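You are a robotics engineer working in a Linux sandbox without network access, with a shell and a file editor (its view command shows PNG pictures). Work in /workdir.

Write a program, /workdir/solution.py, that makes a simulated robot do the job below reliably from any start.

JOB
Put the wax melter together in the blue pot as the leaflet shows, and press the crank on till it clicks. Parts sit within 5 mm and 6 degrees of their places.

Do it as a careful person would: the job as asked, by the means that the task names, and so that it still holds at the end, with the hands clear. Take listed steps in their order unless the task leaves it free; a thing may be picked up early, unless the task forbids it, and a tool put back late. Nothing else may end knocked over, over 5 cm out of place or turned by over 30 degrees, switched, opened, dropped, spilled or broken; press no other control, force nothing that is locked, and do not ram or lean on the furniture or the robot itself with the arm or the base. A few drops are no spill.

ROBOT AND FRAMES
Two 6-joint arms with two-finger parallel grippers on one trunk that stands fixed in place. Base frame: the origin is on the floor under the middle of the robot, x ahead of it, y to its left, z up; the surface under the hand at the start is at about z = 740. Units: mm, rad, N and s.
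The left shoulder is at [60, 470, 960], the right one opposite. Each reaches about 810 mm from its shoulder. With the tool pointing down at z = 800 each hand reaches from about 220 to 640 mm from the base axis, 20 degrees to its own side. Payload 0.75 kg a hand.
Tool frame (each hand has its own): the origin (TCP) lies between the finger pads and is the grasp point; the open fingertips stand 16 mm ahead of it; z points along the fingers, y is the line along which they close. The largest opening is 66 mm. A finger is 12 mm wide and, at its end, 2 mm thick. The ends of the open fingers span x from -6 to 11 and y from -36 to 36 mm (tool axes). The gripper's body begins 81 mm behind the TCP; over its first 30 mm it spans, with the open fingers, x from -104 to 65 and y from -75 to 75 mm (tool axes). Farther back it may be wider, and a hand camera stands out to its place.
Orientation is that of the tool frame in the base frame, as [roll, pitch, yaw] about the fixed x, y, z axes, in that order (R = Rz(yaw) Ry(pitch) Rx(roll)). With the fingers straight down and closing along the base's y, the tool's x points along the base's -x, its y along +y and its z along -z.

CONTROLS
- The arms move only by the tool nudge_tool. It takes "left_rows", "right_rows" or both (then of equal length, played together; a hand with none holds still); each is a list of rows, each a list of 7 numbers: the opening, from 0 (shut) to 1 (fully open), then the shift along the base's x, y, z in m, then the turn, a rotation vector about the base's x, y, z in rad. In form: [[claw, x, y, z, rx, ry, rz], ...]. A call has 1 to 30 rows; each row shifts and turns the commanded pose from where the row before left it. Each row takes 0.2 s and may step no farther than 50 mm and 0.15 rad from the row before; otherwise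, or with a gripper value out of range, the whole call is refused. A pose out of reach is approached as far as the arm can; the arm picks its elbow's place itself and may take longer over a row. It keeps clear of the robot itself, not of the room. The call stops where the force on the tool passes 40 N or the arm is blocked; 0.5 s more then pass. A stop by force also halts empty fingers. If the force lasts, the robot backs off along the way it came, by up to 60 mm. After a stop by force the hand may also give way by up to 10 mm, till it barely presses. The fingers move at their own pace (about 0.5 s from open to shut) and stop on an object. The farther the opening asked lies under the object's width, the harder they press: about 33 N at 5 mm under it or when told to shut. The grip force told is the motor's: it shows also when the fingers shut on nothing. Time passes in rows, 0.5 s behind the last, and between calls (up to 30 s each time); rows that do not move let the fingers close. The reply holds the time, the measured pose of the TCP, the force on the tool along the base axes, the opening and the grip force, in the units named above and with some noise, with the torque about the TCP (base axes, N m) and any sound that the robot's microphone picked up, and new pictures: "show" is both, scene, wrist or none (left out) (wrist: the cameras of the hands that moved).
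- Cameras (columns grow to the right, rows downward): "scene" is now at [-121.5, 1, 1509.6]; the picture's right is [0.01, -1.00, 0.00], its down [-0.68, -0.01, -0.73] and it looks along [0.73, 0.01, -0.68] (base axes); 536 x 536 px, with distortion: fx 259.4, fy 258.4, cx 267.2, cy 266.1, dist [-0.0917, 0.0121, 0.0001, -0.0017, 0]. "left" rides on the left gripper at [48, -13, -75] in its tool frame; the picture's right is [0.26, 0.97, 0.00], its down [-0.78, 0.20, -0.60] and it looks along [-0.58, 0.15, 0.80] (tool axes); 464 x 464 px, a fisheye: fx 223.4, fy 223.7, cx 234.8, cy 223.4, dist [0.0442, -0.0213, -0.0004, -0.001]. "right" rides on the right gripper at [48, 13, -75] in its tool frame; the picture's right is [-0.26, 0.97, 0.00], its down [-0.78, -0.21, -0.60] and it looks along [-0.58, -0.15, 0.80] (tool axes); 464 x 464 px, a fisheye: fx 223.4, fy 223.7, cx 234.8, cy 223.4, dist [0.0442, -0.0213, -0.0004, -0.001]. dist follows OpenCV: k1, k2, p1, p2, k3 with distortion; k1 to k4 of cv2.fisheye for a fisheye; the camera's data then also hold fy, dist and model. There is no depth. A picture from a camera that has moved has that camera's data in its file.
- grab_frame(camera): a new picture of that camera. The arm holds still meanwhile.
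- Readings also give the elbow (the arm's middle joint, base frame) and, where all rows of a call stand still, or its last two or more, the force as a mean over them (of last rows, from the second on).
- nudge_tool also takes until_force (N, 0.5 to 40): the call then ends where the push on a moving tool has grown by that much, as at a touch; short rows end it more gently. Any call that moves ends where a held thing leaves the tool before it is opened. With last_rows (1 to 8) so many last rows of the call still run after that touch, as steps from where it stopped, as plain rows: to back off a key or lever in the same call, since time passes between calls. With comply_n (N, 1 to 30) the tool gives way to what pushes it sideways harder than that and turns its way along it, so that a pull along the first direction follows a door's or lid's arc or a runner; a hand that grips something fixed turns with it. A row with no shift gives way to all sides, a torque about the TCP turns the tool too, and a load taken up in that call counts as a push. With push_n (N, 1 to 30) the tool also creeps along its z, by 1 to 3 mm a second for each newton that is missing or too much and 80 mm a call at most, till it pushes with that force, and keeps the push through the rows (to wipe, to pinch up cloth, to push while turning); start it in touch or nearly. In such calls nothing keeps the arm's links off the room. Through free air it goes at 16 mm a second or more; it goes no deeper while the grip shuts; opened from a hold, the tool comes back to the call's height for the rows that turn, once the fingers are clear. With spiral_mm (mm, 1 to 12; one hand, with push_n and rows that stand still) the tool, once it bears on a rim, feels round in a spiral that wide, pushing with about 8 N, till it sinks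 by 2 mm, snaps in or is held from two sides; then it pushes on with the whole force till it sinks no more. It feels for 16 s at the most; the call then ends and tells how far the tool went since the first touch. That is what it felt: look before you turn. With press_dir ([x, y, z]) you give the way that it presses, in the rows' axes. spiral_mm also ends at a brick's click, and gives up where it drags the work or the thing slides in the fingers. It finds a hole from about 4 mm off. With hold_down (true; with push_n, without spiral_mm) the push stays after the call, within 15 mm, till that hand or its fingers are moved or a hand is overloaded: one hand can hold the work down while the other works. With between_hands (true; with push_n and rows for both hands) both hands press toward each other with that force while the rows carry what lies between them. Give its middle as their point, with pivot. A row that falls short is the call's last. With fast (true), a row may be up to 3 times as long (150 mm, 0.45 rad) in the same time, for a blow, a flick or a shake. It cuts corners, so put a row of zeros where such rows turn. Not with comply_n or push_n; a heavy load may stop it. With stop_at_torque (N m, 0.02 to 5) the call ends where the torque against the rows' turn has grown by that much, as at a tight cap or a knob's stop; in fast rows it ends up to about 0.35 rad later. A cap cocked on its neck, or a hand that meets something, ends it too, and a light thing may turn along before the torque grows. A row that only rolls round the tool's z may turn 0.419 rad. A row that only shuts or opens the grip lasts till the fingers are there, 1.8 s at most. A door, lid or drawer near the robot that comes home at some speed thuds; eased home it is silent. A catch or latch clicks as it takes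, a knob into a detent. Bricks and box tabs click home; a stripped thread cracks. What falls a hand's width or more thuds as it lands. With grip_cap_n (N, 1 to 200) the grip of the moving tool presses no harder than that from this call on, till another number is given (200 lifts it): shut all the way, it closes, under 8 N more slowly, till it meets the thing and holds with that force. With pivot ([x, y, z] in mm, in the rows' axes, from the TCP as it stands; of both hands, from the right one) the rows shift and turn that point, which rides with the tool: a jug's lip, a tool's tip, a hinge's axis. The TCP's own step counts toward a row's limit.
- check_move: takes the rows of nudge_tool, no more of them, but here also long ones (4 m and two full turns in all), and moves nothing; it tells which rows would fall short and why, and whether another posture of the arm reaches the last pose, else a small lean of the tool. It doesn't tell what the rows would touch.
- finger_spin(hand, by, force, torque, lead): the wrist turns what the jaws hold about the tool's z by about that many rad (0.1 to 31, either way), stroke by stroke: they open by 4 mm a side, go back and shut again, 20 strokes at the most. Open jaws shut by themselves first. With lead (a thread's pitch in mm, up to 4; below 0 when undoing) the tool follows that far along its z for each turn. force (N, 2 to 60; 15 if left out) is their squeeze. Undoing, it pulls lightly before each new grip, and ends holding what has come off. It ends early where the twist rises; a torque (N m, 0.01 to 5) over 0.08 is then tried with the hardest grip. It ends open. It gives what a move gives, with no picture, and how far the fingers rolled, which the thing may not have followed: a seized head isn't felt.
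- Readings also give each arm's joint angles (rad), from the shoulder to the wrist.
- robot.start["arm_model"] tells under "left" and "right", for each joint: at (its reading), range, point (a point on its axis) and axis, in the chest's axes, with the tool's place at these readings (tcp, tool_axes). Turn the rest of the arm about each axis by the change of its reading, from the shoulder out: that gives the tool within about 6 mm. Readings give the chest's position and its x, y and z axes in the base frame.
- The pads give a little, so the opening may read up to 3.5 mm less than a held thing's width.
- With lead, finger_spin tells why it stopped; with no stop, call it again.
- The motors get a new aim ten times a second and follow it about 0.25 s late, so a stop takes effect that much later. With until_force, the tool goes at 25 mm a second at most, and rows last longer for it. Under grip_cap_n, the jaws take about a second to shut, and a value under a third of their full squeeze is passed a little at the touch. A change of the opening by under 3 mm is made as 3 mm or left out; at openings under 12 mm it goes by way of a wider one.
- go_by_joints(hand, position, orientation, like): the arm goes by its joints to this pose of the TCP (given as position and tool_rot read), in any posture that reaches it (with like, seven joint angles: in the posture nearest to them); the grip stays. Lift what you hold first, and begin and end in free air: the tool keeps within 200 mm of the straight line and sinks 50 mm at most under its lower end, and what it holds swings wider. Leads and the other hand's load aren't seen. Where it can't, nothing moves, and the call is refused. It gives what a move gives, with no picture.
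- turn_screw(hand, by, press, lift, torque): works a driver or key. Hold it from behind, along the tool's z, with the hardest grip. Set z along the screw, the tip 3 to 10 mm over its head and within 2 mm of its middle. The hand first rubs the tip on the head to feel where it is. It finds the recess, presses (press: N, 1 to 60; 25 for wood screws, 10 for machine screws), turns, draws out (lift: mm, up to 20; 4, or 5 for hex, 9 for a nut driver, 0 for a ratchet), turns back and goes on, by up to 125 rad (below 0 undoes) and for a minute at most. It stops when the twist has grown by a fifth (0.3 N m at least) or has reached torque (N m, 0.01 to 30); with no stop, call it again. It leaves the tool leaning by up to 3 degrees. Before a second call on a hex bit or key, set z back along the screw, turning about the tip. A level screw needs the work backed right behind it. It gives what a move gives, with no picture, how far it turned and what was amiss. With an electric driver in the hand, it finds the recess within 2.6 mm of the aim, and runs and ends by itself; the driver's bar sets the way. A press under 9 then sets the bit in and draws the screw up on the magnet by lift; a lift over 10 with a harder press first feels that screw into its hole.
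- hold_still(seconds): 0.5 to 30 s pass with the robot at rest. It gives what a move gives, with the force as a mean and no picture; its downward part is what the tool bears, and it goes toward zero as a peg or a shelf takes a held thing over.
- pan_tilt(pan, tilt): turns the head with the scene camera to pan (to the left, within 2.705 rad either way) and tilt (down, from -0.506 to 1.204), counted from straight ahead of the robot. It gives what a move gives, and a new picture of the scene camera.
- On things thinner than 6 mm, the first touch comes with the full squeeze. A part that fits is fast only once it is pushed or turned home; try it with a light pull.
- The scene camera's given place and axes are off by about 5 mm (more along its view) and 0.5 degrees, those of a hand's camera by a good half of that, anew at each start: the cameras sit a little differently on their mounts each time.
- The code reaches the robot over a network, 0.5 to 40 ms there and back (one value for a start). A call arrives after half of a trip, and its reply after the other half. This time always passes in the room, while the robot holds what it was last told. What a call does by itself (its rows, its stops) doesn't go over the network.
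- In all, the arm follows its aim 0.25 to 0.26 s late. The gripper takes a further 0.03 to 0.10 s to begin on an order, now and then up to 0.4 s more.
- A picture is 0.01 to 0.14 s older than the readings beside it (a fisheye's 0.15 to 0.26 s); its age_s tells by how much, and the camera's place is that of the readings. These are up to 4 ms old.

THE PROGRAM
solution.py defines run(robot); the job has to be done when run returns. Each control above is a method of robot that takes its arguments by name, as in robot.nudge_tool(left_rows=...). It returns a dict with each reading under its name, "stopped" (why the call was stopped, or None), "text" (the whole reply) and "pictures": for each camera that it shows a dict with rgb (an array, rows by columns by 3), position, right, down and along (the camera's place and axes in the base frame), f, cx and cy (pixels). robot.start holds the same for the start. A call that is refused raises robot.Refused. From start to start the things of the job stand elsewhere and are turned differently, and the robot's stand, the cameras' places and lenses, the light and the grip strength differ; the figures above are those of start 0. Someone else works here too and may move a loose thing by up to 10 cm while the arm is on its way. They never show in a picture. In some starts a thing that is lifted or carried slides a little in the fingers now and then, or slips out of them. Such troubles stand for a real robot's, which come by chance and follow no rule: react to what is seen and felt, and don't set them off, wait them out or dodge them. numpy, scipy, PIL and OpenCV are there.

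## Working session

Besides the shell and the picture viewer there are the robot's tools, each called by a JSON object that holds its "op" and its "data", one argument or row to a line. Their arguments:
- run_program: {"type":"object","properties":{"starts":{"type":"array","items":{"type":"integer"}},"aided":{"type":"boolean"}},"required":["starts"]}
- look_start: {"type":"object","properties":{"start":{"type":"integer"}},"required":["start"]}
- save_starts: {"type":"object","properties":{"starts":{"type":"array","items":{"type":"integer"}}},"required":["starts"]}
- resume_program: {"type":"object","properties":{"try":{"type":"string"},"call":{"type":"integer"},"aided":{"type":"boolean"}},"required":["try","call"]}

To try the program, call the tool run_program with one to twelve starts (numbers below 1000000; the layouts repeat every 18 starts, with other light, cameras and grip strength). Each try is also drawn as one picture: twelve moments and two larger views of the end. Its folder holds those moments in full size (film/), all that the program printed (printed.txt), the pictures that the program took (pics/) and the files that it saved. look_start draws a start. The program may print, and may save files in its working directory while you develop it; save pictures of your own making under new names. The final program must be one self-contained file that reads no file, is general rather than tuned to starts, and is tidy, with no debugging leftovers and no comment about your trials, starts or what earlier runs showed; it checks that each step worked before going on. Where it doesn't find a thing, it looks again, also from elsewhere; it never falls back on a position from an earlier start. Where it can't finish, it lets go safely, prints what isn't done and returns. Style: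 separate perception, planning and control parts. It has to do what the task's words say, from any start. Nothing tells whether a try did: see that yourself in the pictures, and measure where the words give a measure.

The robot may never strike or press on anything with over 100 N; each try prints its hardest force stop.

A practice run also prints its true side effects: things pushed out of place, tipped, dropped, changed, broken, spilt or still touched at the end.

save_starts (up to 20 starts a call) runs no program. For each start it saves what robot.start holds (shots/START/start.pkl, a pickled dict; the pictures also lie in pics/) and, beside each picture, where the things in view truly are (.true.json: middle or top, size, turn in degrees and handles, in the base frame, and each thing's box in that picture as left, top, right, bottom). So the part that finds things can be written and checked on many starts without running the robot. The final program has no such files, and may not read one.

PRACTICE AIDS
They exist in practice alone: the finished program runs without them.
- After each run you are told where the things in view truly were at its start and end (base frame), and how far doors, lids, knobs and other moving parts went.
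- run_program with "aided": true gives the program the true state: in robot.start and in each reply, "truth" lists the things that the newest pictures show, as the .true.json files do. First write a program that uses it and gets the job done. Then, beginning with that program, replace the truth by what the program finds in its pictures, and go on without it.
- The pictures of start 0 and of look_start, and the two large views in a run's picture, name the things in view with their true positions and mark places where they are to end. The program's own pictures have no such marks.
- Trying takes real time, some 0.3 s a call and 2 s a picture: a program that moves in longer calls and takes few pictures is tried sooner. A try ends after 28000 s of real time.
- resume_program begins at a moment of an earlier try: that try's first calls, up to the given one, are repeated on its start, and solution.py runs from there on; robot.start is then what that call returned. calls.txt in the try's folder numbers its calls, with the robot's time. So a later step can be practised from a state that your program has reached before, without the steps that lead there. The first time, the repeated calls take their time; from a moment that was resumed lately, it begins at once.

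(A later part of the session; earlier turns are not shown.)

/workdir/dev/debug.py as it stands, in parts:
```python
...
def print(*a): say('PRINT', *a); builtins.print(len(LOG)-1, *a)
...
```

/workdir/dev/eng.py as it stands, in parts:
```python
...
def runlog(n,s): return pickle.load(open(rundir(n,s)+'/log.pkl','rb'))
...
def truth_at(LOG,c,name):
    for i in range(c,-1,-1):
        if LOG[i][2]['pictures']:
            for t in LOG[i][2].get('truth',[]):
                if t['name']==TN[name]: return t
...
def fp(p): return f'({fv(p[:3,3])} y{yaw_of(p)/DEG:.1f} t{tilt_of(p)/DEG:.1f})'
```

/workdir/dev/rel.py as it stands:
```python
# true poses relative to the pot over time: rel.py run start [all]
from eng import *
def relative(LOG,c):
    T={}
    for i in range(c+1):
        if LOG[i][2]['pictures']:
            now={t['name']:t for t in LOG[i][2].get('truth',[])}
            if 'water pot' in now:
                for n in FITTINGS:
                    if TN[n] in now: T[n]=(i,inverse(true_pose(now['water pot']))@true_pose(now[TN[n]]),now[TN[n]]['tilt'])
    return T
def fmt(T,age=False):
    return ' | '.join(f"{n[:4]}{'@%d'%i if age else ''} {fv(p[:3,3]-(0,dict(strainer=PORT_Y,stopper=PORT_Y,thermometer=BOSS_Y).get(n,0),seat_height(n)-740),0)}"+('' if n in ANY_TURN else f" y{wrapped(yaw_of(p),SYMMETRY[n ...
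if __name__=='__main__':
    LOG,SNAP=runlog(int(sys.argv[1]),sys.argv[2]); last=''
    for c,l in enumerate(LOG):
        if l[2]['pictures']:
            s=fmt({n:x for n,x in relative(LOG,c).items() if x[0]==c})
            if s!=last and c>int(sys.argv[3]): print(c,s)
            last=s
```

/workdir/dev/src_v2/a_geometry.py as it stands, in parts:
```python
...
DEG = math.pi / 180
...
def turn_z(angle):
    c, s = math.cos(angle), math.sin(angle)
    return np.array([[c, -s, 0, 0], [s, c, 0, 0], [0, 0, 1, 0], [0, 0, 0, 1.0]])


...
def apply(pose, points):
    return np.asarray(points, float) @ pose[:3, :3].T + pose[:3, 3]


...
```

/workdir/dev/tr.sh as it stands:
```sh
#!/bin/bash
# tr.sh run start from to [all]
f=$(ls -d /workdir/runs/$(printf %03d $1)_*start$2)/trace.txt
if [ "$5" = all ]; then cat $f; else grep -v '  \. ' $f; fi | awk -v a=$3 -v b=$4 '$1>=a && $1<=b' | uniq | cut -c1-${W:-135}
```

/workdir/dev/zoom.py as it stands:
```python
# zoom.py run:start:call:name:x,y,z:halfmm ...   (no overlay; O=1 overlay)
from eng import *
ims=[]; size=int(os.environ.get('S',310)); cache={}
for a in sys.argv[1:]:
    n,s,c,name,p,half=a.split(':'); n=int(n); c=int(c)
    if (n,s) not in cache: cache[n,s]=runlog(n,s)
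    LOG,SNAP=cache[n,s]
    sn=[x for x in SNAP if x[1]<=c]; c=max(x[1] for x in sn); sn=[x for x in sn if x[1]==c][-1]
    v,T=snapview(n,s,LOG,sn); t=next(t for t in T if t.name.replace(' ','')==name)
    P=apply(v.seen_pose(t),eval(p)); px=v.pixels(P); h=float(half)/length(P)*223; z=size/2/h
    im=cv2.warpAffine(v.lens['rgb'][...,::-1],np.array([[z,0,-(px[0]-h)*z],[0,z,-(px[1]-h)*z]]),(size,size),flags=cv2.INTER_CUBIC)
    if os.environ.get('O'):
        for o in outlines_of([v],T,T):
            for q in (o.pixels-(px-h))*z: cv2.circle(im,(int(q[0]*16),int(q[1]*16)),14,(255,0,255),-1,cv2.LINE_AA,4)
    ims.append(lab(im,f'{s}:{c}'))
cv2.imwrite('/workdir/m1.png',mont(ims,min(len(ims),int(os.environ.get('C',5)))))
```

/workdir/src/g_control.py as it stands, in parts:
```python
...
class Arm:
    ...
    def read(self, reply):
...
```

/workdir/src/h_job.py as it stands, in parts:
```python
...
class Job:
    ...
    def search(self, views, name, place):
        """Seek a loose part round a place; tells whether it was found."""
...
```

View /workdir/m1.png

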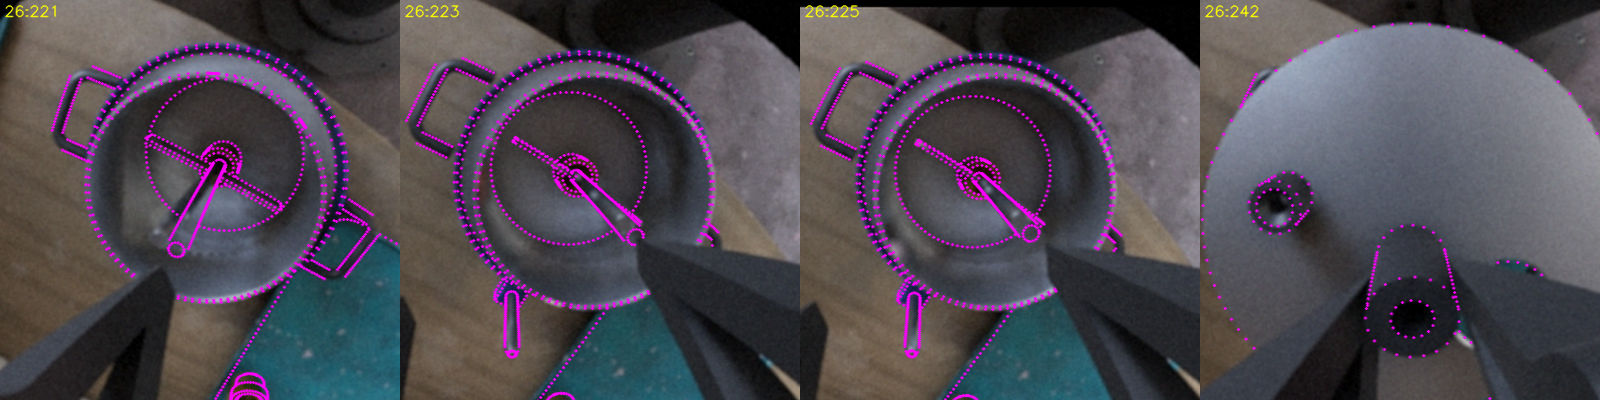

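```bash
cd /workdir/dev && S=400 C=4 python3 zoom.py 10:26:221:stirrer:0,0,80:60 10:26:223:stirrer:0,0,80:60 10:31:180:stirrer:0,0,80:60 10:26:172:waxpot:0,0,20:30; cd ..; W=170 dev/tr.sh 10 26 186 220 all; cd dev; python3 - <<'E'
from eng import *
LOG,S=runlog(10,'26')
for c in (206,221,223,242,252,330,600): print(c,truth_at(LOG,c,'stirrer'))
E
```

```text
186    . r swing<travel at 378.9,-22.2,1006.0 e -0.1,2.1,0.8 eq 1,13,-28,3,12,1 bias -0,-11,23,-3,-11,4 F 0,-0,0 w 6.8
187    . r slide<travel at 377.3,-25.6,935.7 e -1.7,-1.3,-3.7 eq 0,-1,14,2,-4,4 bias -0,-11,15,-4,-10,4 F 9,12,0 w 6.8
188 held stirrer 0.68 shift -0.4,0.1,0.5 turn -0.2,-0.1,4.9 (374.0,-28.7,803.7 y-2.4 t0.5) T[372.0,-28.0,804 y0 t1]
188   see pot 0.55 (377.0,-27.6,737.2 y1.6 t0.7) T[374.0,-26.4,740 y2 t0]
188   see wax pot 0.63 (377.6,-28.3,757.3 y-88.5 t0.7) T[375.0,-27.0,760 y-83 t0]
189    . r slide<settle at 377.8,-27.9,913.5 e -1.7,-2.2,-9.0 eq 1,-2,34,-2,-23,2 bias -0,-11,-8,-3,4,4 F 6,9,-0 w 6.8
190    . r slide<settle at 379.7,-26.3,923.6 e 0.1,-0.7,1.1 eq -0,-2,1,-2,2,-0 bias -0,-11,-8,-3,4,4 F -3,-5,-4 w 6.8
191    . r creep<settle at 380.7,-25.1,923.8 e 1.1,0.6,1.2 eq -0,-1,-2,-3,-3,-0 bias -0,-11,-8,-3,4,4 F 5,8,0 w 6.8
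192    . r creep<settle at 378.7,-26.7,922.1 e -1.0,-1.0,-0.4 eq -0,-2,6,2,1,-1 bias -0,-11,-8,-3,4,4 F -2,-3,-2 w 6.8
193    . r creep<settle at 379.3,-26.5,923.3 e -0.3,-0.6,0.8 eq 0,-1,-1,-1,4,-0 bias -0,-11,-8,-3,2,4 F -1,-1,-4 w 6.8
194    . r creep<settle at 380.6,-24.5,923.4 e 1.1,1.3,0.9 eq 0,1,-4,-1,-4,0 bias -0,-11,-8,-3,4,4 F 0,1,-3 w 6.8
195    . r creep<enter at 380.4,-24.8,922.9 e 0.5,0.4,5.4 eq -0,-10,1,-1,-2,-0 bias -0,-11,-8,-3,4,4 F -3,-4,-1 w 6.8
196    . r creep<enter at 380.4,-24.8,916.4 e 0.2,-0.1,4.9 eq -0,-11,4,-0,-2,0 bias -0,-11,-8,-3,4,4 F -5,-8,-0 w 6.8
197    . r creep<enter at 380.7,-24.5,916.2 e 0.4,0.3,5.7 eq -0,-11,0,-1,-0,0 bias -0,-11,-8,-3,4,4 F -4,-6,1 w 6.8
198    . r slide<settle at 379.9,-25.2,927.7 e 0.3,0.4,5.1 eq 0,-6,-7,-0,6,-0 bias -0,-9,-6,-3,2,4 F 0,1,-5 w 6.8
199    . r slide<settle at 379.7,-25.8,923.8 e 0.1,-0.2,1.3 eq -1,-6,6,2,-5,-1 bias -0,-8,-8,-3,4,4 F 2,4,2 w 6.8
200    . r creep<enter at 379.6,-26.1,920.8 e -0.3,-0.6,3.3 eq -0,-7,2,0,3,-0 bias -0,-8,-8,-3,4,4 F -7,-9,-1 w 6.8
201    . r creep<enter at 380.8,-24.1,916.9 e 0.6,1.0,5.4 eq 0,-10,-0,-1,-3,1 bias -0,-8,-8,-3,4,4 F -3,-3,0 w 6.8
202    . r creep<enter at 380.8,-24.0,916.8 e 0.5,0.9,6.3 eq 0,-11,-0,0,-2,0 bias -0,-8,-8,-3,4,4 F -2,-3,2 w 6.8
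202 enter False off 1.6,2.4,-1.7
202 PRINT lowered stirrer False off 1.4,2.1,23.3,0.3,-0.1,-0.0
203    . r slide<travel at 380.7,-23.2,978.7 e -0.1,0.9,5.2 eq 1,-0,-17,-1,11,1 bias -0,-8,2,-3,-1,4 F -7,-12,-4 w 6.8
204    . r swing<travel at 379.0,-25.2,974.1 e -0.6,0.4,0.7 eq 0,8,-16,2,14,0 bias -0,-10,11,-3,-8,4 F 9,13,2 w 6.8
205    . r slide<travel at 379.4,-26.5,934.9 e -0.1,-0.9,-1.6 eq 0,-8,19,-2,-15,1 bias -0,-8,-1,-3,-0,4 F 9,13,0 w 6.8
206 held stirrer 0.71 shift 0.5,-0.1,-0.5 turn 0.1,0.7,-4.3 (376.8,-30.9,803.2 y5.9 t0.5) T[375.0,-28.0,803 y7 t0]
206   see pot 0.58 (377.2,-27.6,737.5 y1.4 t0.4) T[374.0,-26.4,740 y2 t0]
206   see wax pot 0.67 (377.9,-28.5,757.6 y-88.7 t0.5) T[376.0,-27.0,760 y-83 t0]
207    . r slide<settle at 380.8,-24.9,923.8 e 0.5,0.7,1.5 eq 1,-1,-2,-3,-1,-2 bias -0,-8,-0,-3,0,4 F 3,5,1 w 6.8
208    . r creep<settle at 379.7,-26.7,923.8 e -0.5,-1.3,1.4 eq -1,-2,-1,0,8,-0 bias -0,-8,-0,-3,-3,4 F -7,-10,-2 w 6.8
209    . r creep<settle at 380.9,-24.1,923.5 e 0.6,1.5,1.1 eq 0,-0,-3,1,-4,1 bias -0,-8,-0,-3,-1,4 F 1,1,0 w 6.8
210    . r creep<settle at 381.3,-24.5,923.5 e 0.9,0.9,1.1 eq 0,-2,0,-2,-6,0 bias -0,-8,-0,-3,0,4 F 2,3,1 w 6.8
211    . r creep<settle at 381.1,-24.7,923.2 e 0.8,0.7,0.8 eq 0,-2,2,-1,-6,-0 bias -0,-8,-0,-3,2,4 F 4,5,0 w 6.8
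212    . r creep<enter at 381.3,-24.2,921.8 e 0.7,0.8,4.4 eq 0,-8,1,-2,-4,0 bias -0,-8,-0,-3,2,4 F 2,2,1 w 6.8
213    . r creep<enter at 380.3,-24.9,912.1 e -0.6,-0.5,0.7 eq -0,-0,-2,2,6,-1 bias -0,-8,-0,-3,2,4 F -7,-11,-4 w 6.8
213 enter True off -1.1,-0.8,-6.2
214    . r slide<sink at 380.2,-25.0,901.8 e -0.3,0.2,0.6 eq 0,4,-9,2,9,0 bias -0,-8,-0,-3,2,4 F 8,13,-2 w 6.8
215    . r slide<sink at 380.3,-25.1,895.5 e -0.2,0.5,5.1 eq 0,-1,-16,2,19,1 bias -0,-8,-0,-3,2,4 F 6,11,0 w 6.8
215 lowered stirrer True off -0.6,0.4,2.1,-0.0,0.2,-0.1
216    . r let_go<put_in at 380.3,-25.1,895.5 e 0.0,0.0,0.0 eq 0,0,0,0,0,0 bias -0,-8,-0,-3,2,4 F 4,7,0 w 6.8
218    . r slide<let_go at 379.0,-26.1,938.4 e -0.5,-0.5,3.2 eq 1,-11,9,-2,-4,1 bias -0,-3,-3,-3,3,4 F 1,0,-3 w 20.8
219    . r swing<travel at 349.0,-0.6,947.6 e -2.7,3.4,1.7 eq 8,5,-15,-1,7,-1 bias -2,-4,5,-3,1,5 F -6,-10,-2 w 20.8
206 {'name': 'stirrer', 'centre': [375.0, -28.0, 875.0], 'size': [94.0, 8.0, 142.0], 'yaw': -83.0, 'tilt': 0, 'foot_top_z': [803.0, 946.0]}
221 {'name': 'stirrer', 'centre': [375.0, -30.0, 835.0], 'size': [94.0, 8.0, 142.0], 'yaw': -88.0, 'tilt': 3, 'foot_top_z': [762.0, 908.0]}
223 {'name': 'stirrer', 'centre': [375.0, -30.0, 835.0], 'size': [94.0, 8.0, 142.0], 'yaw': -88.0, 'tilt': 3, 'foot_top_z': [762.0, 908.0]}
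242 {'name': 'stirrer', 'centre': [375.0, -30.0, 835.0], 'size': [94.0, 8.0, 142.0], 'yaw': -88.0, 'tilt': 3, 'foot_top_z': [762.0, 908.0]}
252 {'name': 'stirrer', 'centre': [375.0, -30.0, 835.0], 'size': [94.0, 8.0, 142.0], 'yaw': -88.0, 'tilt': 3, 'foot_top_z': [762.0, 908.0]}
330 {'name': 'stirrer', 'centre': [375.0, -30.0, 835.0], 'size': [94.0, 8.0, 142.0], 'yaw': -88.0, 'tilt': 3, 'foot_top_z': [762.0, 908.0]}
600 {'name': 'stirrer', 'centre': [375.0, -30.0, 835.0], 'size': [94.0, 8.0, 142.0], 'yaw': -88.0, 'tilt': 3, 'foot_top_z': [762.0, 908.0]}
```

View /workdir/m1.png

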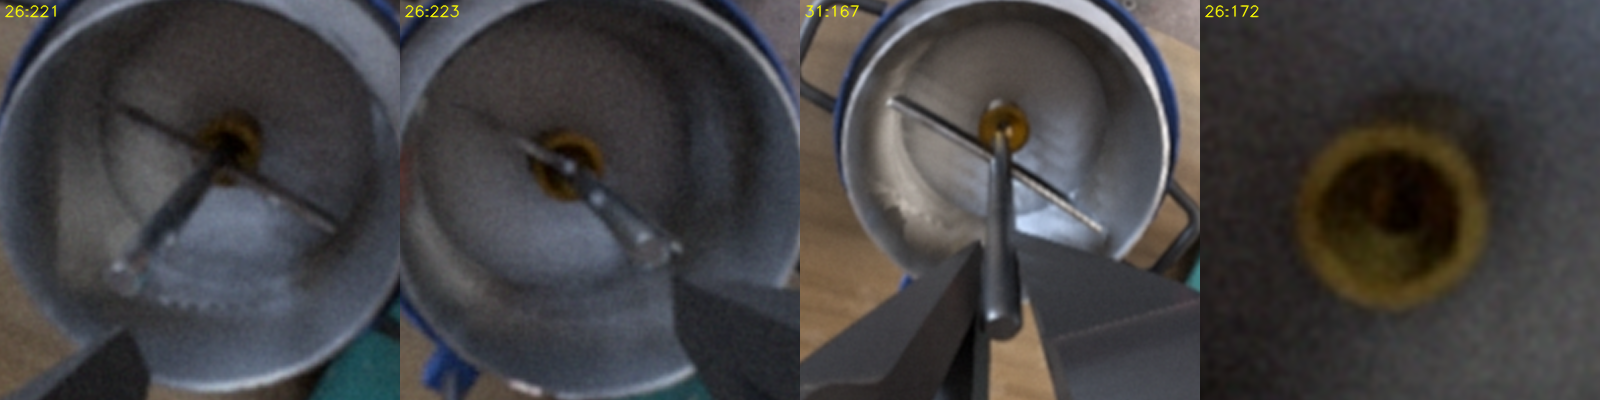

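```bash
cd /workdir/dev; cat > t7.py <<'E'
from eng import *
import re
for d in sorted(glob.glob('/workdir/runs/0[01][0-9]_*')):
    n=int(os.path.basename(d)[:3]); s=d.split('start')[-1]
    if n<5 or not os.path.exists(d+'/trace.txt'): continue
    tr=open(d+'/trace.txt').read()
    m=re.search(r'(\d+) PLAN lid',tr)
    if not m: continue
    LOG,S=runlog(n,s); c=int(m[1])+5
    a,w=truth_at(LOG,c,'stirrer'),truth_at(LOG,c,'wax pot')
    off=np.array(a['centre'])-w['centre']
    print(n,s,'tilt',a['tilt'],a['foot_top_z'],'off',off[:2],'in stirrer frame',apply(turn_z(-(a['yaw']+90)*DEG),off)[:2],'lid fails',tr.count('lowered lid False'))
E
python3 t7.py
```

```text
8 1 tilt 0 [764.0, 906.0] off [0. 1.] in stirrer frame [-0.56  0.83] lid fails 2
8 10 tilt 0 [764.0, 906.0] off [0. 0.] in stirrer frame [0. 0.] lid fails 6
8 3 tilt 0 [764.0, 906.0] off [ 0. -1.] in stirrer frame [ 0.42 -0.91] lid fails 0
9 1 tilt 0 [764.0, 906.0] off [0. 0.] in stirrer frame [0. 0.] lid fails 0
9 10 tilt 0 [764.0, 906.0] off [0. 0.] in stirrer frame [0. 0.] lid fails 0
9 3 tilt 0 [764.0, 906.0] off [0. 0.] in stirrer frame [0. 0.] lid fails 0
9 5 tilt 0 [764.0, 906.0] off [0. 0.] in stirrer frame [0. 0.] lid fails 0
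10 18 tilt 0 [764.0, 906.0] off [1. 0.] in stirrer frame [-0.33 -0.95] lid fails 0
10 20 tilt 2 [763.0, 907.0] off [-1.  1.] in stirrer frame [0.98 1.02] lid fails 0
10 22 tilt 0 [764.0, 906.0] off [0. 0.] in stirrer frame [0. 0.] lid fails 0
10 24 tilt 0 [764.0, 906.0] off [0. 0.] in stirrer frame [0. 0.] lid fails 0
10 25 tilt 0 [764.0, 906.0] off [0. 0.] in stirrer frame [0. 0.] lid fails 0
10 26 tilt 3 [762.0, 908.0] off [-1. -3.] in stirrer frame [-1.1  -2.96] lid fails 30
10 27 tilt 0 [764.0, 906.0] off [0. 0.] in stirrer frame [0. 0.] lid fails 0
10 29 tilt 0 [764.0, 906.0] off [ 0. -1.] in stirrer frame [-0.54 -0.84] lid fails 0
10 30 tilt 0 [764.0, 906.0] off [0. 0.] in stirrer frame [0. 0.] lid fails 0
10 31 tilt 0 [764.0, 906.0] off [0. 0.] in stirrer frame [0. 0.] lid fails 0
10 32 tilt 0 [764.0, 906.0] off [0. 0.] in stirrer frame [0. 0.] lid fails 0
10 33 tilt 0 [764.0, 906.0] off [ 0. -1.] in stirrer frame [ 0.07 -1.  ] lid fails 0
```

```bash
cd /workdir; grep -v "stops so far" runs/010_start24/trace.txt | grep -v '  \. ' | grep "CHECK\|lowered\|held\|enter False\|PRINT\|PLAN" | cut -c1-150; grep -m3 "stops so far" runs/010_start24/trace.txt | cut -c1-400; cd dev; python3 rel.py 10 24 170 | cut -c1-200
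```

```text
48 PLAN pot right cost 2.5 lean 0 q 0.82,0.90,0.92,-0.02,1.37,-1.16 > 1.10,0.61,1.46,-0.02,1.12,-0.88 goal (347.6,-10.2,740.1 y92.7 t0.1)
69 PLAN trivet left cost 1.7 lean 0 q 0.70,0.62,1.72,0.00,0.79,-0.81 > 1.04,1.01,0.93,0.00,1.20,1.00 goal (337.0,-13.0,745.9 y86.6 t0.0)
74 PRINT Trouble: the pot is no longer where it was
80 PLAN pot right cost 2.1 lean 0 q 1.02,0.72,1.27,-0.02,1.20,-0.06 > 1.14,0.80,1.11,-0.02,1.28,0.06 goal (346.8,-13.7,740.5 y86.5 t0.3)
100 PLAN trivet left cost 1.7 lean 0 q 0.70,0.62,1.72,0.00,0.79,-0.81 > 1.03,1.01,0.92,0.00,1.20,1.03 goal (343.4,-10.3,745.8 y89.1 t0.0)
121 held trivet 0.83 shift -0.5,-0.6,0.2 turn 0.0,0.2,0.1 (344.9,-12.2,843.0 y89.2 t0.1) T[340.0,-17.0,841 y88 t0]
130 lowered trivet True off 0.6,-0.4,-0.6,-0.1,-0.0,-0.1
139 CHECK trivet -0.2
139 PLAN wax pot left cost 2.7 lean 0 q 0.29,0.71,1.24,0.00,1.18,-0.07 > 0.95,0.82,0.98,0.00,1.33,0.17 goal (344.5,-11.5,761.2 y-23.3 t0.0)
160 held wax pot 0.80 shift -2.6,0.5,0.0 turn -1.2,-0.2,-0.9 (349.7,-8.7,836.7 y-22.3 t1.7) T[344.0,-15.0,832 y-20 t2]
176 lowered wax pot True off 1.0,-0.4,-0.3,-0.1,-0.0,-0.1
184 CHECK wax pot 0.0
186 PLAN stirrer right cost 1.0 lean 0 q 0.57,0.14,2.04,-0.03,1.01,0.50 > 1.01,0.74,0.99,-0.02,1.46,-0.51 goal (345.4,-11.8,765.5 y89.5 t0.0)
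200 held stirrer 0.70 shift -1.0,-0.3,0.8 turn -0.4,0.6,2.0 (344.2,-12.4,806.8 y87.7 t1.1) T[342.0,-17.0,806 y88 t0]
207 lowered stirrer True off 0.4,0.7,-0.7,0.3,0.1,0.1
215 CHECK stirrer -3.2
215 PLAN stirrer right cost 0.1 lean 0 q 1.01,0.72,1.02,-0.01,1.44,-0.06 > 1.01,0.72,1.01,-0.01,1.44,-0.12 goal (343.2,-10.3,766.1 y88.9 t1.0)
225 held stirrer 0.70 shift -0.7,-0.1,0.7 turn 0.6,0.6,-2.3 (344.7,-12.3,764.6 y88.0 t0.6) T[340.0,-18.0,764 y88 t0]
235 CHECK stirrer -1.8
235 PLAN lid right cost 1.0 lean 0 q 0.43,0.61,1.63,-0.02,0.95,0.36 > 1.02,0.74,1.00,-0.02,1.45,-0.50 goal (343.7,-11.7,849.1 y89.1 t0.0)
253 held lid 0.80 shift 0.0,0.4,-0.1 turn -0.2,-0.3,-0.0 (341.5,-10.8,925.7 y89.4 t0.4) T[337.7,-16.0,924 y89 t0]
274 lowered lid True off 0.7,0.5,0.0,0.3,-0.1,-0.1
282 CHECK lid -0.1
283 PLAN strainer left cost 3.0 lean 12 q 0.54,1.07,0.76,-0.03,1.10,0.20 > 1.17,0.68,1.16,-0.20,1.21,1.24 goal (310.4,-10.7,840.7 y21.4 t0.0)
297 held strainer 0.82 shift 0.1,1.5,-0.5 turn 0.0,0.5,-0.0 (309.0,-9.1,881.2 y21.2 t0.5) T[305.0,-13.0,879 y101 t0]
306 lowered strainer True off -0.4,-1.4,0.5,-0.1,0.1,-0.1
315 CHECK strainer 0.0
315 PLAN stopper left cost 2.7 lean 0 q 0.46,0.42,2.07,0.00,0.64,0.10 > 1.10,0.76,0.97,0.00,1.41,1.11 goal (311.8,-12.3,863.4 y21.8 t0.0)
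330 held stopper 0.77 shift 0.0,-0.5,-0.4 turn 0.3,0.6,-0.0 (312.4,-12.9,891.8 y22.0 t0.7) T[307.0,-17.0,891 y22 t1]
337 lowered stopper True off 1.0,-1.0,-0.2,0.0,-0.2,0.4
346 CHECK stopper 0.0
347 PLAN thermometer right cost 1.8 lean 4 q 0.34,0.18,2.22,-0.12,0.78,1.53 > 0.96,0.79,0.92,-0.06,1.42,0.61 goal (385.1,-11.9,813.7 y89.8 t0.0)
360 held thermometer 0.61 shift -1.2,-1.5,1.9 turn -0.4,1.0,0.1 (384.2,-10.9,889.0 y90.0 t1.2) T[379.0,-17.0,889 y89 t1]
371 lowered thermometer True off 0.6,-0.7,-1.3,0.2,-0.0,0.2
380 CHECK thermometer 0.5
380 PLAN crank right cost 1.7 lean 0 q 0.18,0.75,1.44,-0.02,1.00,0.10 > 1.02,0.72,0.94,-0.02,1.52,-0.49 goal (343.7,-11.6,897.1 y88.6 t0.0)
394 held crank 0.78 shift -0.0,0.7,-0.4 turn -0.0,-0.3,-1.1 (341.1,-9.1,925.4 y90.0 t0.5) T[337.0,-15.0,923 y90 t0]
405 PRINT lowered crank False off -1.4,-3.5,-7.9,-0.2,0.5,-0.1
408 held crank 0.54 shift 1.7,0.2,-5.5 turn 1.1,0.9,-7.2 (343.0,-13.9,930.6 y95.7 t1.0) T[339.2,-18.1,931 y94 t2]
418 PRINT Trouble: a move was stopped: stopped in row 2 (right hand): the force on the tool passed its limit at 40 N (the readings are from after the 
424 lowered crank True off 1.2,-0.5,0.1,0.1,-0.1,0.2
427 PLAN crank right cost 1.8 lean 0 q 0.18,0.75,1.43,-0.02,1.00,0.10 > 1.02,0.72,0.95,-0.02,1.52,-0.49 goal (341.9,-11.9,897.0 y88.5 t0.0)
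442 held crank 0.78 shift -0.1,0.5,-0.9 turn -0.1,-0.2,-0.7 (337.9,-10.9,925.7 y89.3 t0.2) T[334.5,-16.0,924 y89 t1]
451 lowered crank True off 1.2,-0.4,-7.5,-0.5,0.4,-0.2
460 CHECK crank 0.2
495 PRINT clock 802.5 cpu 75 wall 1010
418 PRINT ! ['stops so far: 1, the hardest at 40 N', 'stopped in row 2 (right hand): the force on the tool passed its limit at 40 N (the readings are from after the stop); the commanded pose is now the measured one']
419 PRINT ! ['stops so far: 1, the hardest at 40 N']
420 PRINT ! ['stops so far: 1, the hardest at 40 N']
182 triv 0,-0,0 y0 | wax  0,-0,0
200 triv 0,-0,0 y0 | wax  0,-0,0 | stir 0,-2,42 y0
213 triv 0,-0,0 y0 | wax  0,-0,0 | stir 0,-0,0 y0
225 triv 0,-0,0 y0 | wax  0,-0,0 | stir -1,-0,0 y0
233 triv 0,-0,0 y0 | wax  0,-0,0 | stir 0,-0,0 y-1
253 triv 0,-0,0 y0 | wax  0,-0,0 | stir 0,-0,0 y-1 | lid 1,2,76 y1
254 wax  0,-0,0 | stir 0,-0,0 y-1 | lid 1,2,76 y1
280 wax  0,-0,0 | stir 0,-0,0 y-1 | lid 0,-1,0 y1
297 triv 0,-0,0 y0 | wax  0,-0,0 | stir 0,-0,0 y-1 | lid 0,-1,0 y1 | stra 3,1,40
313 triv 0,-0,0 y0 | wax  0,-0,0 | stir 0,-1,0 y-1 | lid 0,-1,0 y1 | stra -1,-1,-0
318 wax  0,-0,0 | stir 0,-1,0 y-1 | lid 0,-1,0 y1 | stra -1,-1,-0
330 wax  0,-0,0 | stir 0,-1,0 y-1 | lid 0,-1,0 y1 | stra -1,-1,-0 | stop -1,-1,29
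344 triv 0,-0,0 y0 | wax  0,-0,0 | stir 0,-1,0 y-1 | lid 0,-1,0 y1 | stra -0,-1,-0 | stop -1,-2,1
360 triv 0,-0,0 y0 | wax  0,-0,0 | stir 0,-1,0 y-1 | lid 0,-1,0 y1 | stra -0,-1,-0 | stop -1,-2,1 | ther 1,-0,76 y1
378 triv 0,-0,0 y0 | wax  0,-0,0 | stir 0,-1,0 y-1 | lid -0,0,0 y0 | stra -0,-0,-0 | stop -1,-1,1 | ther 0,-0,0 y1
394 triv 0,-0,0 y0 | wax  0,-0,0 | stir 0,-1,0 y-1 | lid -0,0,0 y0 | stra -0,-0,-0 | stop -1,-1,1 | ther 0,-0,0 y1 | cran 2,3,28 y2
408 triv 0,-0,0 y0 | wax  0,-0,0 | stir 0,-0,0 y-8 | lid -0,1,0 y0 | stra -1,1,-0 | stop -1,-0,1 | ther 0,1,0 y1 | cran -1,0,36 y6 t2
431 triv 0,-0,0 y0 | wax  0,-0,0 | stir 0,-0,0 y-8 | lid -0,0,0 y0 | stra -1,1,-0 | stop -1,-0,1 | ther 0,1,0 y1
442 triv 0,-0,0 y0 | wax  0,-0,0 | stir 0,-0,0 y-8 | lid -0,0,0 y0 | stra -1,1,-0 | stop -1,-0,1 | ther 0,1,0 y1 | cran 1,5,28 y1
458 triv 0,-0,0 y0 | wax  0,-0,0 | stir -1,1,0 y-8 | lid -0,0,0 y0 | stra -1,-0,-0 | stop -1,-0,1 | ther 0,1,0 y1 | cran -1,1,0 y1
492 triv -0,0,0 y0 | wax  -1,0,0 | stir -0,0,0 y-8 | lid 0,0,0 y-1 | stra 1,-1,-0 | stop 1,-1,1 | ther 0,1,0 y-1 | cran -0,-0,0 y0
```

```bash
cd /workdir; W=150 dev/tr.sh 10 24 393 424 all | grep -v "stops so far"; echo; W=150 dev/tr.sh 10 24 442 452 all | grep -v "stops so far"
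```

```text
393    . r swing<travel at 340.8,-4.9,946.9 e -2.3,2.0,-0.2 eq 5,4,-6,2,3,-1 bias 0,-2,4,-0,0,-0 F 0,1,1 w 18.9
394 held crank 0.78 shift -0.0,0.7,-0.4 turn -0.0,-0.3,-1.1 (341.1,-9.1,925.4 y90.0 t0.5) T[337.0,-15.0,923 y90 t0]
394   see pot 0.60 (342.9,-10.1,740.9 y88.6 t0.2) T[339.6,-17.0,740 y88 t0]
394   see wax pot 0.38 (343.5,-11.0,761.1 y-23.6 t0.2) T[340.0,-17.0,760 y-21 t0]
394   see lid 0.86 (343.1,-11.6,849.1 y88.8 t0.2) T[339.3,-17.0,848 y88 t0]
394   see thermometer 0.64 (382.4,-11.6,813.8 y89.2 t0.2) T[379.0,-18.0,813 y89 t0]
395    . r slide<settle at 343.2,-8.2,931.7 e 0.1,-1.0,-0.9 eq -2,1,1,1,3,-8 bias 1,-2,4,-1,-0,2 F -0,1,2 w 18.9
396    . r creep<settle at 342.4,-6.9,931.8 e -0.8,0.3,-0.9 eq 1,2,-0,2,0,-3 bias 1,-2,4,-1,-0,3 F 2,4,-1 w 18.9
397    . r creep<enter at 343.1,-6.9,927.4 e -0.1,0.2,-0.2 eq -1,-2,4,3,-5,-2 bias 1,-2,4,-1,-0,3 F -3,-5,-0 w 18.9
398    . r creep<enter at 342.9,-6.8,921.3 e -0.5,0.1,-0.3 eq -0,-3,6,3,-5,-2 bias 1,-2,4,-1,-0,3 F -3,-3,1 w 18.9
398 enter True off -0.5,0.2,-7.3
399    . r slide<sink at 343.3,-7.3,920.4 e 0.1,-0.2,4.8 eq -1,-15,11,2,-8,-2 bias 1,-2,4,-1,-0,3 F 7,9,4 w 18.9
400    . r press<lower at 342.6,-7.5,920.4 e -0.7,-0.2,0.0 eq 0,-3,4,2,-2,-0 bias 1,-2,4,-1,-0,3 F 0,-0,15 w 18.9
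401    . r press<lower at 342.5,-7.2,917.6 e -0.8,0.1,-2.8 eq 0,3,4,3,-3,0 bias 1,-2,4,-1,-0,3 F -2,-2,19 w 18.9
402    . r press<lower at 342.1,-8.9,917.4 e -1.2,-1.6,-3.0 eq -1,3,4,3,4,-1 bias 1,-2,4,-1,-0,3 F -2,-4,16 w 18.9
403    . r press<lower at 341.6,-9.4,914.3 e -1.7,-2.1,-6.1 eq -0,4,13,3,-2,-0 bias 1,-2,4,-1,-0,3 F -2,-5,18 w 18.9
404    . r press<lower at 341.9,-10.1,910.7 e -1.4,-2.8,-9.7 eq -0,9,16,-0,-5,0 bias 1,-2,4,-1,-0,3 F 2,2,20 w 18.5
405    . r press<lower at 341.9,-10.5,910.7 e -1.3,-3.2,-9.7 eq -2,7,19,3,-7,0 bias 1,-2,4,-1,-0,3 F -1,-5,24 w 18.5
405 PRINT lowered crank False off -1.4,-3.5,-7.9,-0.2,0.5,-0.1
406    . r slide<travel at 341.7,-10.7,945.8 e -0.3,-0.1,-0.9 eq -0,5,-7,2,8,0 bias 1,-3,5,-1,-3,3 F 1,2,-3 w 18.5
407    . r swing<travel at 343.3,-7.5,946.7 e 0.1,-0.3,0.1 eq -3,-4,7,6,-6,-0 bias 1,-2,3,-2,-1,3 F -5,-8,-1 w 18.5
408 held crank 0.54 shift 1.7,0.2,-5.5 turn 1.1,0.9,-7.2 (343.0,-13.9,930.6 y95.7 t1.0) T[339.2,-18.1,931 y94 t2]
408   see pot 0.60 (343.0,-10.1,740.7 y88.5 t0.4) T[339.6,-17.0,740 y88 t0]
408   see wax pot 0.44 (343.5,-11.2,760.9 y-23.8 t0.4) T[340.0,-17.0,760 y-21 t0]
408   see lid 0.82 (342.1,-11.8,849.0 y88.4 t0.3) T[338.3,-17.0,848 y88 t0]
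408   see thermometer 0.59 (381.8,-11.8,813.8 y89.1 t0.4) T[378.0,-18.0,813 y89 t0]
409    . r slide<settle at 343.0,-6.6,926.1 e -0.2,-0.8,-1.0 eq -1,0,3,1,1,-2 bias 1,-3,2,-2,-1,3 F -0,-0,2 w 18.5
410    . r creep<enter at 343.8,-5.4,923.5 e 0.6,0.4,1.5 eq -0,-2,-2,-1,-1,1 bias 1,-3,2,-2,-1,3 F -1,-2,2 w 18.5
411    . r creep<enter at 343.1,-5.4,916.8 e -0.2,0.3,0.7 eq 0,-5,6,1,-7,1 bias 1,-3,2,-2,-1,3 F -2,-1,2 w 18.5
411 enter True off -0.2,0.3,-6.3
412    . r slide<sink at 343.3,-6.4,910.9 e -0.0,-0.6,0.8 eq -0,-1,-1,-1,4,-0 bias 1,-3,2,-2,-1,3 F 7,11,1 w 18.5
413    . r press<lower at 343.7,-7.5,910.5 e 0.4,-1.1,-0.4 eq -1,-4,8,-2,-5,-1 bias 1,-3,2,-2,-1,3 F -2,-3,13 w 18.5
414    . r press<lower at 343.6,-6.1,910.6 e 0.3,0.3,-0.3 eq -0,2,-3,-0,1,-0 bias 1,-3,2,-2,-1,3 F -4,-7,21 w 18.5
415    . r press<lower at 343.5,-8.3,910.6 e 0.2,-1.9,-0.3 eq -1,-10,18,-2,-12,-1 bias 1,-3,2,-2,-1,3 F 6,6,24 w 18.5
416    . r press<lower at 343.6,-7.3,911.0 e 0.3,-0.9,0.0 eq 0,-0,0,-4,3,1 bias 1,-3,2,-2,-1,3 F -4,-8,29 w 18.5
417    . r press<lower at 343.8,-5.7,910.6 e 0.6,0.7,-0.4 eq 1,0,1,-4,-6,0 bias 1,-3,2,-2,-1,3 F 4,6,36 w 18.5
418 PRINT Trouble: a move was stopped: stopped in row 2 (right hand): the force on the tool passed its limit at 40 N (the readings are from after the 
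420    . r slide<travel at 344.0,-6.7,939.8 e 0.0,-0.9,-1.9 eq -0,3,1,-2,3,-1 bias 1,-3,2,-2,-2,3 F -1,-0,-3 w 18.5
421    . r swing<travel at 547.5,-382.8,938.0 e -0.5,-1.1,-3.6 eq -3,2,9,3,-9,-2 bias 2,-4,-1,-3,1,4 F 9,2,-1 w 18.5
422    . r slide<travel at 547.9,-382.0,774.7 e -0.1,-0.3,-0.2 eq -2,1,-2,4,3,-7 bias 3,-4,-1,-3,0,6 F 1,0,3 w 18.5
423    . r slide<sink at 548.3,-382.2,765.9 e 0.4,-0.4,-0.5 eq -1,2,-2,-1,1,-1 bias 3,-4,-1,-3,0,6 F -2,-0,2 w 18.5
424    . r slide<sink at 549.1,-382.1,761.1 e 1.1,-0.5,3.2 eq -2,-5,-3,2,6,-6 bias 3,-4,-1,-3,0,6 F -2,-1,9 w 18.5
424 lowered crank True off 1.2,-0.5,0.1,0.1,-0.1,0.2

442 held crank 0.78 shift -0.1,0.5,-0.9 turn -0.1,-0.2,-0.7 (337.9,-10.9,925.7 y89.3 t0.2) T[334.5,-16.0,924 y89 t1]
442   see pot 0.58 (343.1,-9.6,740.7 y88.6 t0.2) T[339.6,-17.0,740 y88 t0]
442   see wax pot 0.44 (343.6,-11.1,760.8 y-23.8 t0.2) T[340.0,-17.0,760 y-21 t0]
442   see lid 0.86 (342.3,-11.4,849.0 y88.4 t0.2) T[339.3,-17.0,848 y88 t0]
442   see thermometer 0.64 (381.6,-11.4,813.6 y89.0 t0.2) T[378.0,-18.0,813 y89 t0]
443    . r slide<settle at 344.3,-8.4,929.8 e 2.1,-2.4,-2.8 eq -5,0,9,-1,-5,-3 bias 0,-7,-3,-3,3,5 F 2,3,2 w 18.9
444    . r creep<settle at 342.5,-7.3,930.9 e 0.1,-1.1,-1.9 eq 0,6,-5,-5,9,4 bias 0,-8,-3,-1,-1,5 F 0,2,-3 w 18.9
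445    . r creep<settle at 342.3,-6.1,933.2 e -0.1,0.0,0.5 eq 0,1,-4,-0,4,3 bias 0,-8,-3,-1,-2,4 F 1,1,-4 w 18.9
446    . r creep<enter at 342.6,-5.8,929.8 e 0.1,0.2,2.2 eq -0,-5,1,1,-2,-4 bias 0,-8,-3,-1,-2,4 F -3,-6,0 w 18.9
447    . r creep<enter at 343.0,-4.8,923.8 e 0.5,1.1,2.2 eq 1,-5,1,-1,-7,-3 bias 0,-8,-3,-1,-2,4 F -3,-6,-0 w 18.9
447 enter True off 0.6,1.2,-4.9
448    . r slide<sink at 343.9,-5.1,920.7 e 1.7,0.8,5.0 eq -2,-4,-10,0,5,-1 bias 0,-8,-3,-1,-2,4 F 6,10,4 w 18.9
449    . r press<lower at 343.1,-5.9,920.6 e -0.8,-0.8,-0.0 eq 1,-1,2,-0,4,1 bias 0,-8,-3,-1,-2,4 F -0,1,10 w 18.9
450    . r press<lower at 343.2,-4.6,920.6 e -0.6,0.6,-0.0 eq 1,-3,6,2,-7,1 bias 0,-8,-3,-1,-2,4 F -0,1,18 w 18.9
451    . r press<lower at 343.5,-6.1,911.1 e -0.4,-1.0,-9.6 eq -1,19,-3,1,4,2 bias 0,-8,-3,-1,-2,4 F -1,-2,19 w 18.9
451 lowered crank True off 1.2,-0.4,-7.5,-0.5,0.4,-0.2
452    . r let_go<put_in at 343.6,-6.1,911.1 e 0.1,0.0,0.0 eq -0,0,-0,-0,0,-0 bias 0,-8,-3,-1,-2,4 F -0,-0,0 w 18.9
```

```bash
cd /workdir; W=150 dev/tr.sh 10 20 316 490 | grep -v "see wax\|see pot"
```

```text
328 enter False off 0.0,2.0,-1.5
328 PRINT lowered thermometer False off -0.5,1.9,57.2,0.2,-0.1,-0.1
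331 held thermometer 0.64 shift -0.6,-0.5,1.6 turn 0.7,-2.0,0.2 (303.0,-16.9,888.9 y-94.9 t2.1) T[297.0,-11.0,890 y-94 t2]
331   dial (303.0,-16.9,888.9 y-94.4 t2.1) T[297.0,-11.0,890 y-94 t2]
331   see lid 0.69 (337.9,-19.1,848.8 y-95.4 t0.1) T[336.7,-16.1,848 y-95 t0]
331   see stopper 0.68 (372.3,-23.4,863.2 y-4.7 t0.1) T[370.0,-19.0,863 y-7 t0]
338 enter True off 0.3,0.2,-4.0
339 PRINT lowered thermometer False off 2.4,5.3,54.6,0.9,-0.1,-0.1
342 held thermometer 0.63 shift 0.2,-0.4,-0.5 turn -0.3,1.5,-0.2 (298.9,-15.1,890.5 y-94.8 t1.4) T[295.0,-10.0,892 y-94 t3]
342   dial (298.9,-15.1,890.5 y-94.9 t1.4) T[295.0,-10.0,892 y-94 t3]
342   see lid 0.69 (337.6,-19.9,849.1 y-95.4 t0.3) T[335.7,-16.1,848 y-95 t0]
342   see stopper 0.73 (371.8,-24.4,863.4 y-4.8 t0.3) T[370.0,-20.0,863 y-7 t0]
347 enter True off 1.4,1.6,-4.8
351 lowered thermometer True off 0.7,-0.8,-2.1,-0.1,-0.0,-0.3
360   see lid 0.62 (338.1,-18.1,848.8 y-95.7 t0.5) T[336.0,-14.1,848 y-96 t0]
360   see thermometer 0.65 (299.5,-14.9,813.6 y-93.5 t0.6) T[297.0,-11.0,813 y-93 t0]
360   see thermometer 0.64 (299.5,-14.9,813.6 y-93.5 t0.6) T[297.0,-11.0,813 y-93 t0]
360   dial (299.5,-14.9,813.6 y-93.6 t0.6) T[297.0,-11.0,813 y-93 t0]
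360 CHECK thermometer 1.3
360 PLAN crank right cost 3.5 lean 90 q 0.08,0.64,1.68,0.07,0.81,-0.19 > 0.40,0.53,1.88,-0.02,0.67,1.76 goal (497.5,-329.6,754.5 y10.3 t90.5)
365   see crank 0.84 (517.7,-372.1,754.7 y100.2 t88.9) T[506.0,-394.0,741 y49 t88]
370 grip -> 20.5 25.0
370 PRINT Trouble: the fingers have not closed on the crank
373 PLAN crank right cost 3.5 lean 90 q 0.08,0.65,1.65,0.06,0.85,-0.19 > 0.39,0.53,1.89,0.03,0.66,1.71 goal (497.5,-329.6,754.7 y10.2 t88.9)
378   see crank 0.85 (518.1,-369.1,754.7 y100.3 t89.3) T[506.0,-392.0,741 y49 t88]
385 grip -> 20.8 24.6
385 PRINT Trouble: the fingers have not closed on the crank
388 PLAN crank right cost 4.0 lean 90 q 0.09,0.65,1.65,0.07,0.85,-0.19 > 0.39,0.53,1.89,0.02,0.66,1.72 goal (497.5,-329.6,754.7 y10.3 t89.3)
393   see crank 0.84 (520.1,-366.8,755.0 y100.1 t89.0) T[508.0,-389.0,741 y49 t88]
398 grip -> 19.2 25.0
403 held crank 0.49 shift 0.5,-0.7,-0.4 turn -12.8,0.9,-0.8 (497.1,-327.8,800.1 y11.1 t88.6) T[471.0,-309.0,768 y-29 t72]
408 PRINT lowered crank False off 1.2,1.4,5.7,0.4,-0.4,-0.1
411 PLAN crank right cost 5.9 lean 46 q 0.71,0.77,1.62,-0.69,1.23,2.48 > 0.01,0.63,1.96,1.11,0.93,0.66 goal (494.7,-316.5,744.0 y0.0 t0.0)
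416   see crank 0.36 (506.2,-328.6,762.3 y11.2 t89.1) T[476.0,-309.0,742 y101 t90]
421 grip -> 15.1 24.5
426 held crank 0.81 shift -0.6,0.7,-4.1 turn 9.1,-0.6,-7.3 (493.0,-308.0,777.1 y12.0 t1.0) T[494.3,-300.2,777 y13 t2]
431 PRINT lowered crank False off 4.7,1.0,7.9,0.8,-1.1,-0.0
434 PLAN crank right cost 1.9 lean 0 q 0.35,0.66,1.59,0.02,0.85,-0.11 > 1.03,0.67,1.04,0.01,1.42,2.22 goal (338.4,-17.8,896.8 y-94.2 t0.0)
440   see crank 0.52 (502.9,-313.4,750.6 y-0.3 t1.3) T[503.0,-307.5,744 y1 t11]
446 grip -> 18.6 24.7
450 held crank 0.80 shift 0.6,0.2,4.3 turn -1.2,11.3,0.0 (334.9,-14.1,920.6 y-94.3 t11.4) T[333.6,-13.0,917 y-93 t11]
450   see lid 0.24 (344.2,-30.2,845.6 y-97.6 t0.2) T[336.0,42.0,848 y-87 t0]
450   see thermometer 0.26 (306.8,-26.1,810.5 y-95.3 t0.2) T[298.0,40.0,813 y-84 t0]
450 PRINT Trouble: the pot is no longer where it was
455 lowered crank True off 1.9,1.7,1.0,0.3,-0.4,-0.1
464   seek lid 0.66 (339.6,39.1,848.7 y-88.2 t0.3) T[336.0,42.0,848 y-87 t0]
464   see lid 0.77 (339.5,39.0,849.0 y-88.2 t0.2) T[336.0,42.0,848 y-87 t0]
464   see thermometer 0.67 (301.2,37.3,813.8 y-85.6 t0.2) T[298.0,40.0,813 y-84 t0]
464 PLAN crank right cost 2.7 lean 4 q 0.34,0.71,1.49,0.05,0.96,0.26 > 1.06,0.86,0.69,0.05,1.52,2.51 goal (339.4,38.8,897.0 y-86.1 t0.0)
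468   see crank 0.52 (506.0,-312.1,750.8 y0.9 t1.6) T[507.0,-305.5,744 y1 t10]
474 grip -> 18.6 25.1
478 held crank 0.79 shift -0.2,-0.3,4.8 turn 1.8,9.9,1.9 (335.7,40.9,920.9 y-88.0 t10.3) T[334.4,42.0,917 y-87 t11]
478   see lid 0.83 (338.4,38.7,849.2 y-87.8 t0.4) T[336.0,42.0,848 y-87 t0]
478   see thermometer 0.68 (299.1,36.2,814.1 y-85.0 t0.5) T[298.0,40.0,813 y-84 t0]
485 enter True off 0.0,-0.0,-8.2
488 PRINT ! ['heard: snap']
488 lowered crank True off -0.5,3.7,0.1,4.2,-1.2,-0.0
```

```bash
cd /workdir/dev && S=390 C=4 python3 zoom.py 10:20:365:crank:-26,0,15:110 10:20:393:crank:-26,0,15:110 10:20:403:crank:-26,0,15:70 10:20:414:crank:-26,0,15:110 10:20:416:crank:-26,0,15:110 10:20:426:crank:-26,0,15:70 10:20:438:crank:-26,0,15:80 10:20:440:crank:-26,0,15:80
```

```text
(no output)
```

View /workdir/m1.png

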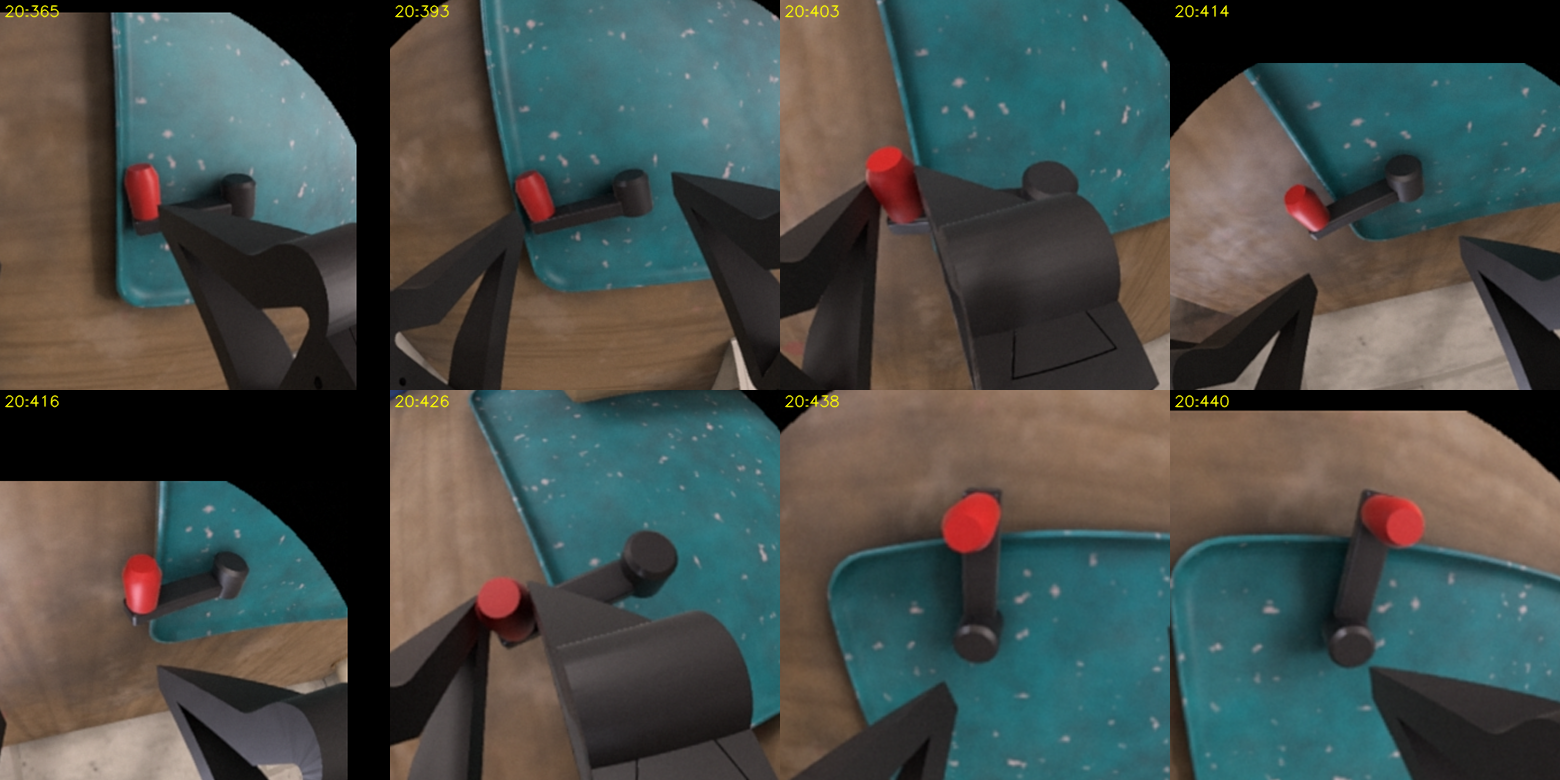

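```bash
cd /workdir/dev; python3 - <<'E'
from eng import *
LOG,S=runlog(10,'20'); last={}
for c,l in enumerate(LOG):
    if l[2]['pictures']:
        for t in l[2].get('truth',[]):
            if t['name'] in ('lid tray','stirrer block','water pot','crank'):
                k=np.array([*t['centre'],t['yaw']])
                if t['name'] not in last or abs(k-last[t['name']]).max()>2: print(c,t['name'],t['centre'],t['yaw'],t['size']); last[t['name']]=k
for sn in S[-1:]: print([(n,fp(p)) for n,p,h in sn[5] if n in('tray','block')])
E
```

```text
0 water pot [502.0, -67.0, 807.0] -179.0 [219.0, 172.0, 135.0]
0 crank [506.0, -394.0, 753.0] -41.0 [20.0, 72.0, 36.0]
0 stirrer block [343.0, -295.0, 760.0] -90.0 [170.0, 55.0, 32.0]
0 lid tray [438.0, -311.0, 746.0] -90.0 [250.0, 300.0, 13.0]
65 water pot [334.0, -25.0, 807.0] 177.0 [219.0, 172.0, 135.0]
376 lid tray [436.0, -308.0, 746.0] -90.0 [250.0, 300.0, 13.0]
391 crank [508.0, -389.0, 753.0] -41.0 [20.0, 72.0, 36.0]
403 water pot [336.0, 31.0, 807.0] -175.0 [219.0, 172.0, 135.0]
403 crank [471.0, -309.0, 792.0] -119.0 [20.0, 72.0, 36.0]
403 lid tray [565.0, -224.0, 746.0] -172.0 [250.0, 300.0, 13.0]
403 stirrer block [583.0, -102.0, 760.0] -172.0 [170.0, 55.0, 32.0]
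414 crank [476.0, -309.0, 758.0] 11.0 [20.0, 72.0, 36.0]
414 lid tray [571.0, -221.0, 746.0] -171.0 [250.0, 300.0, 13.0]
426 crank [469.0, -306.0, 796.0] -77.0 [20.0, 72.0, 36.0]
438 crank [477.0, -308.0, 768.0] -89.0 [20.0, 72.0, 36.0]
450 crank [335.0, 13.0, 942.0] 177.0 [20.0, 72.0, 36.0]
462 crank [481.0, -306.0, 768.0] -89.0 [20.0, 72.0, 36.0]
478 crank [333.0, 68.0, 942.0] -177.0 [20.0, 72.0, 36.0]
494 crank [333.0, 70.0, 914.0] -176.0 [20.0, 72.0, 36.0]
530 water pot [501.0, -71.0, 807.0] 174.0 [219.0, 172.0, 135.0]
530 crank [505.0, -33.0, 914.0] 173.0 [20.0, 72.0, 36.0]
530 stirrer block [585.0, -149.0, 760.0] -165.0 [170.0, 55.0, 32.0]
530 lid tray [584.0, -271.0, 746.0] -165.0 [250.0, 300.0, 13.0]
[('block', '(342.9,-298.5,744.3 y-1.3 t0.1)'), ('tray', '(454.1,243.2,739.5 y175.0 t0.0)'), ('tray', '(438.8,-315.9,739.5 y178.8 t0.1)')]
```

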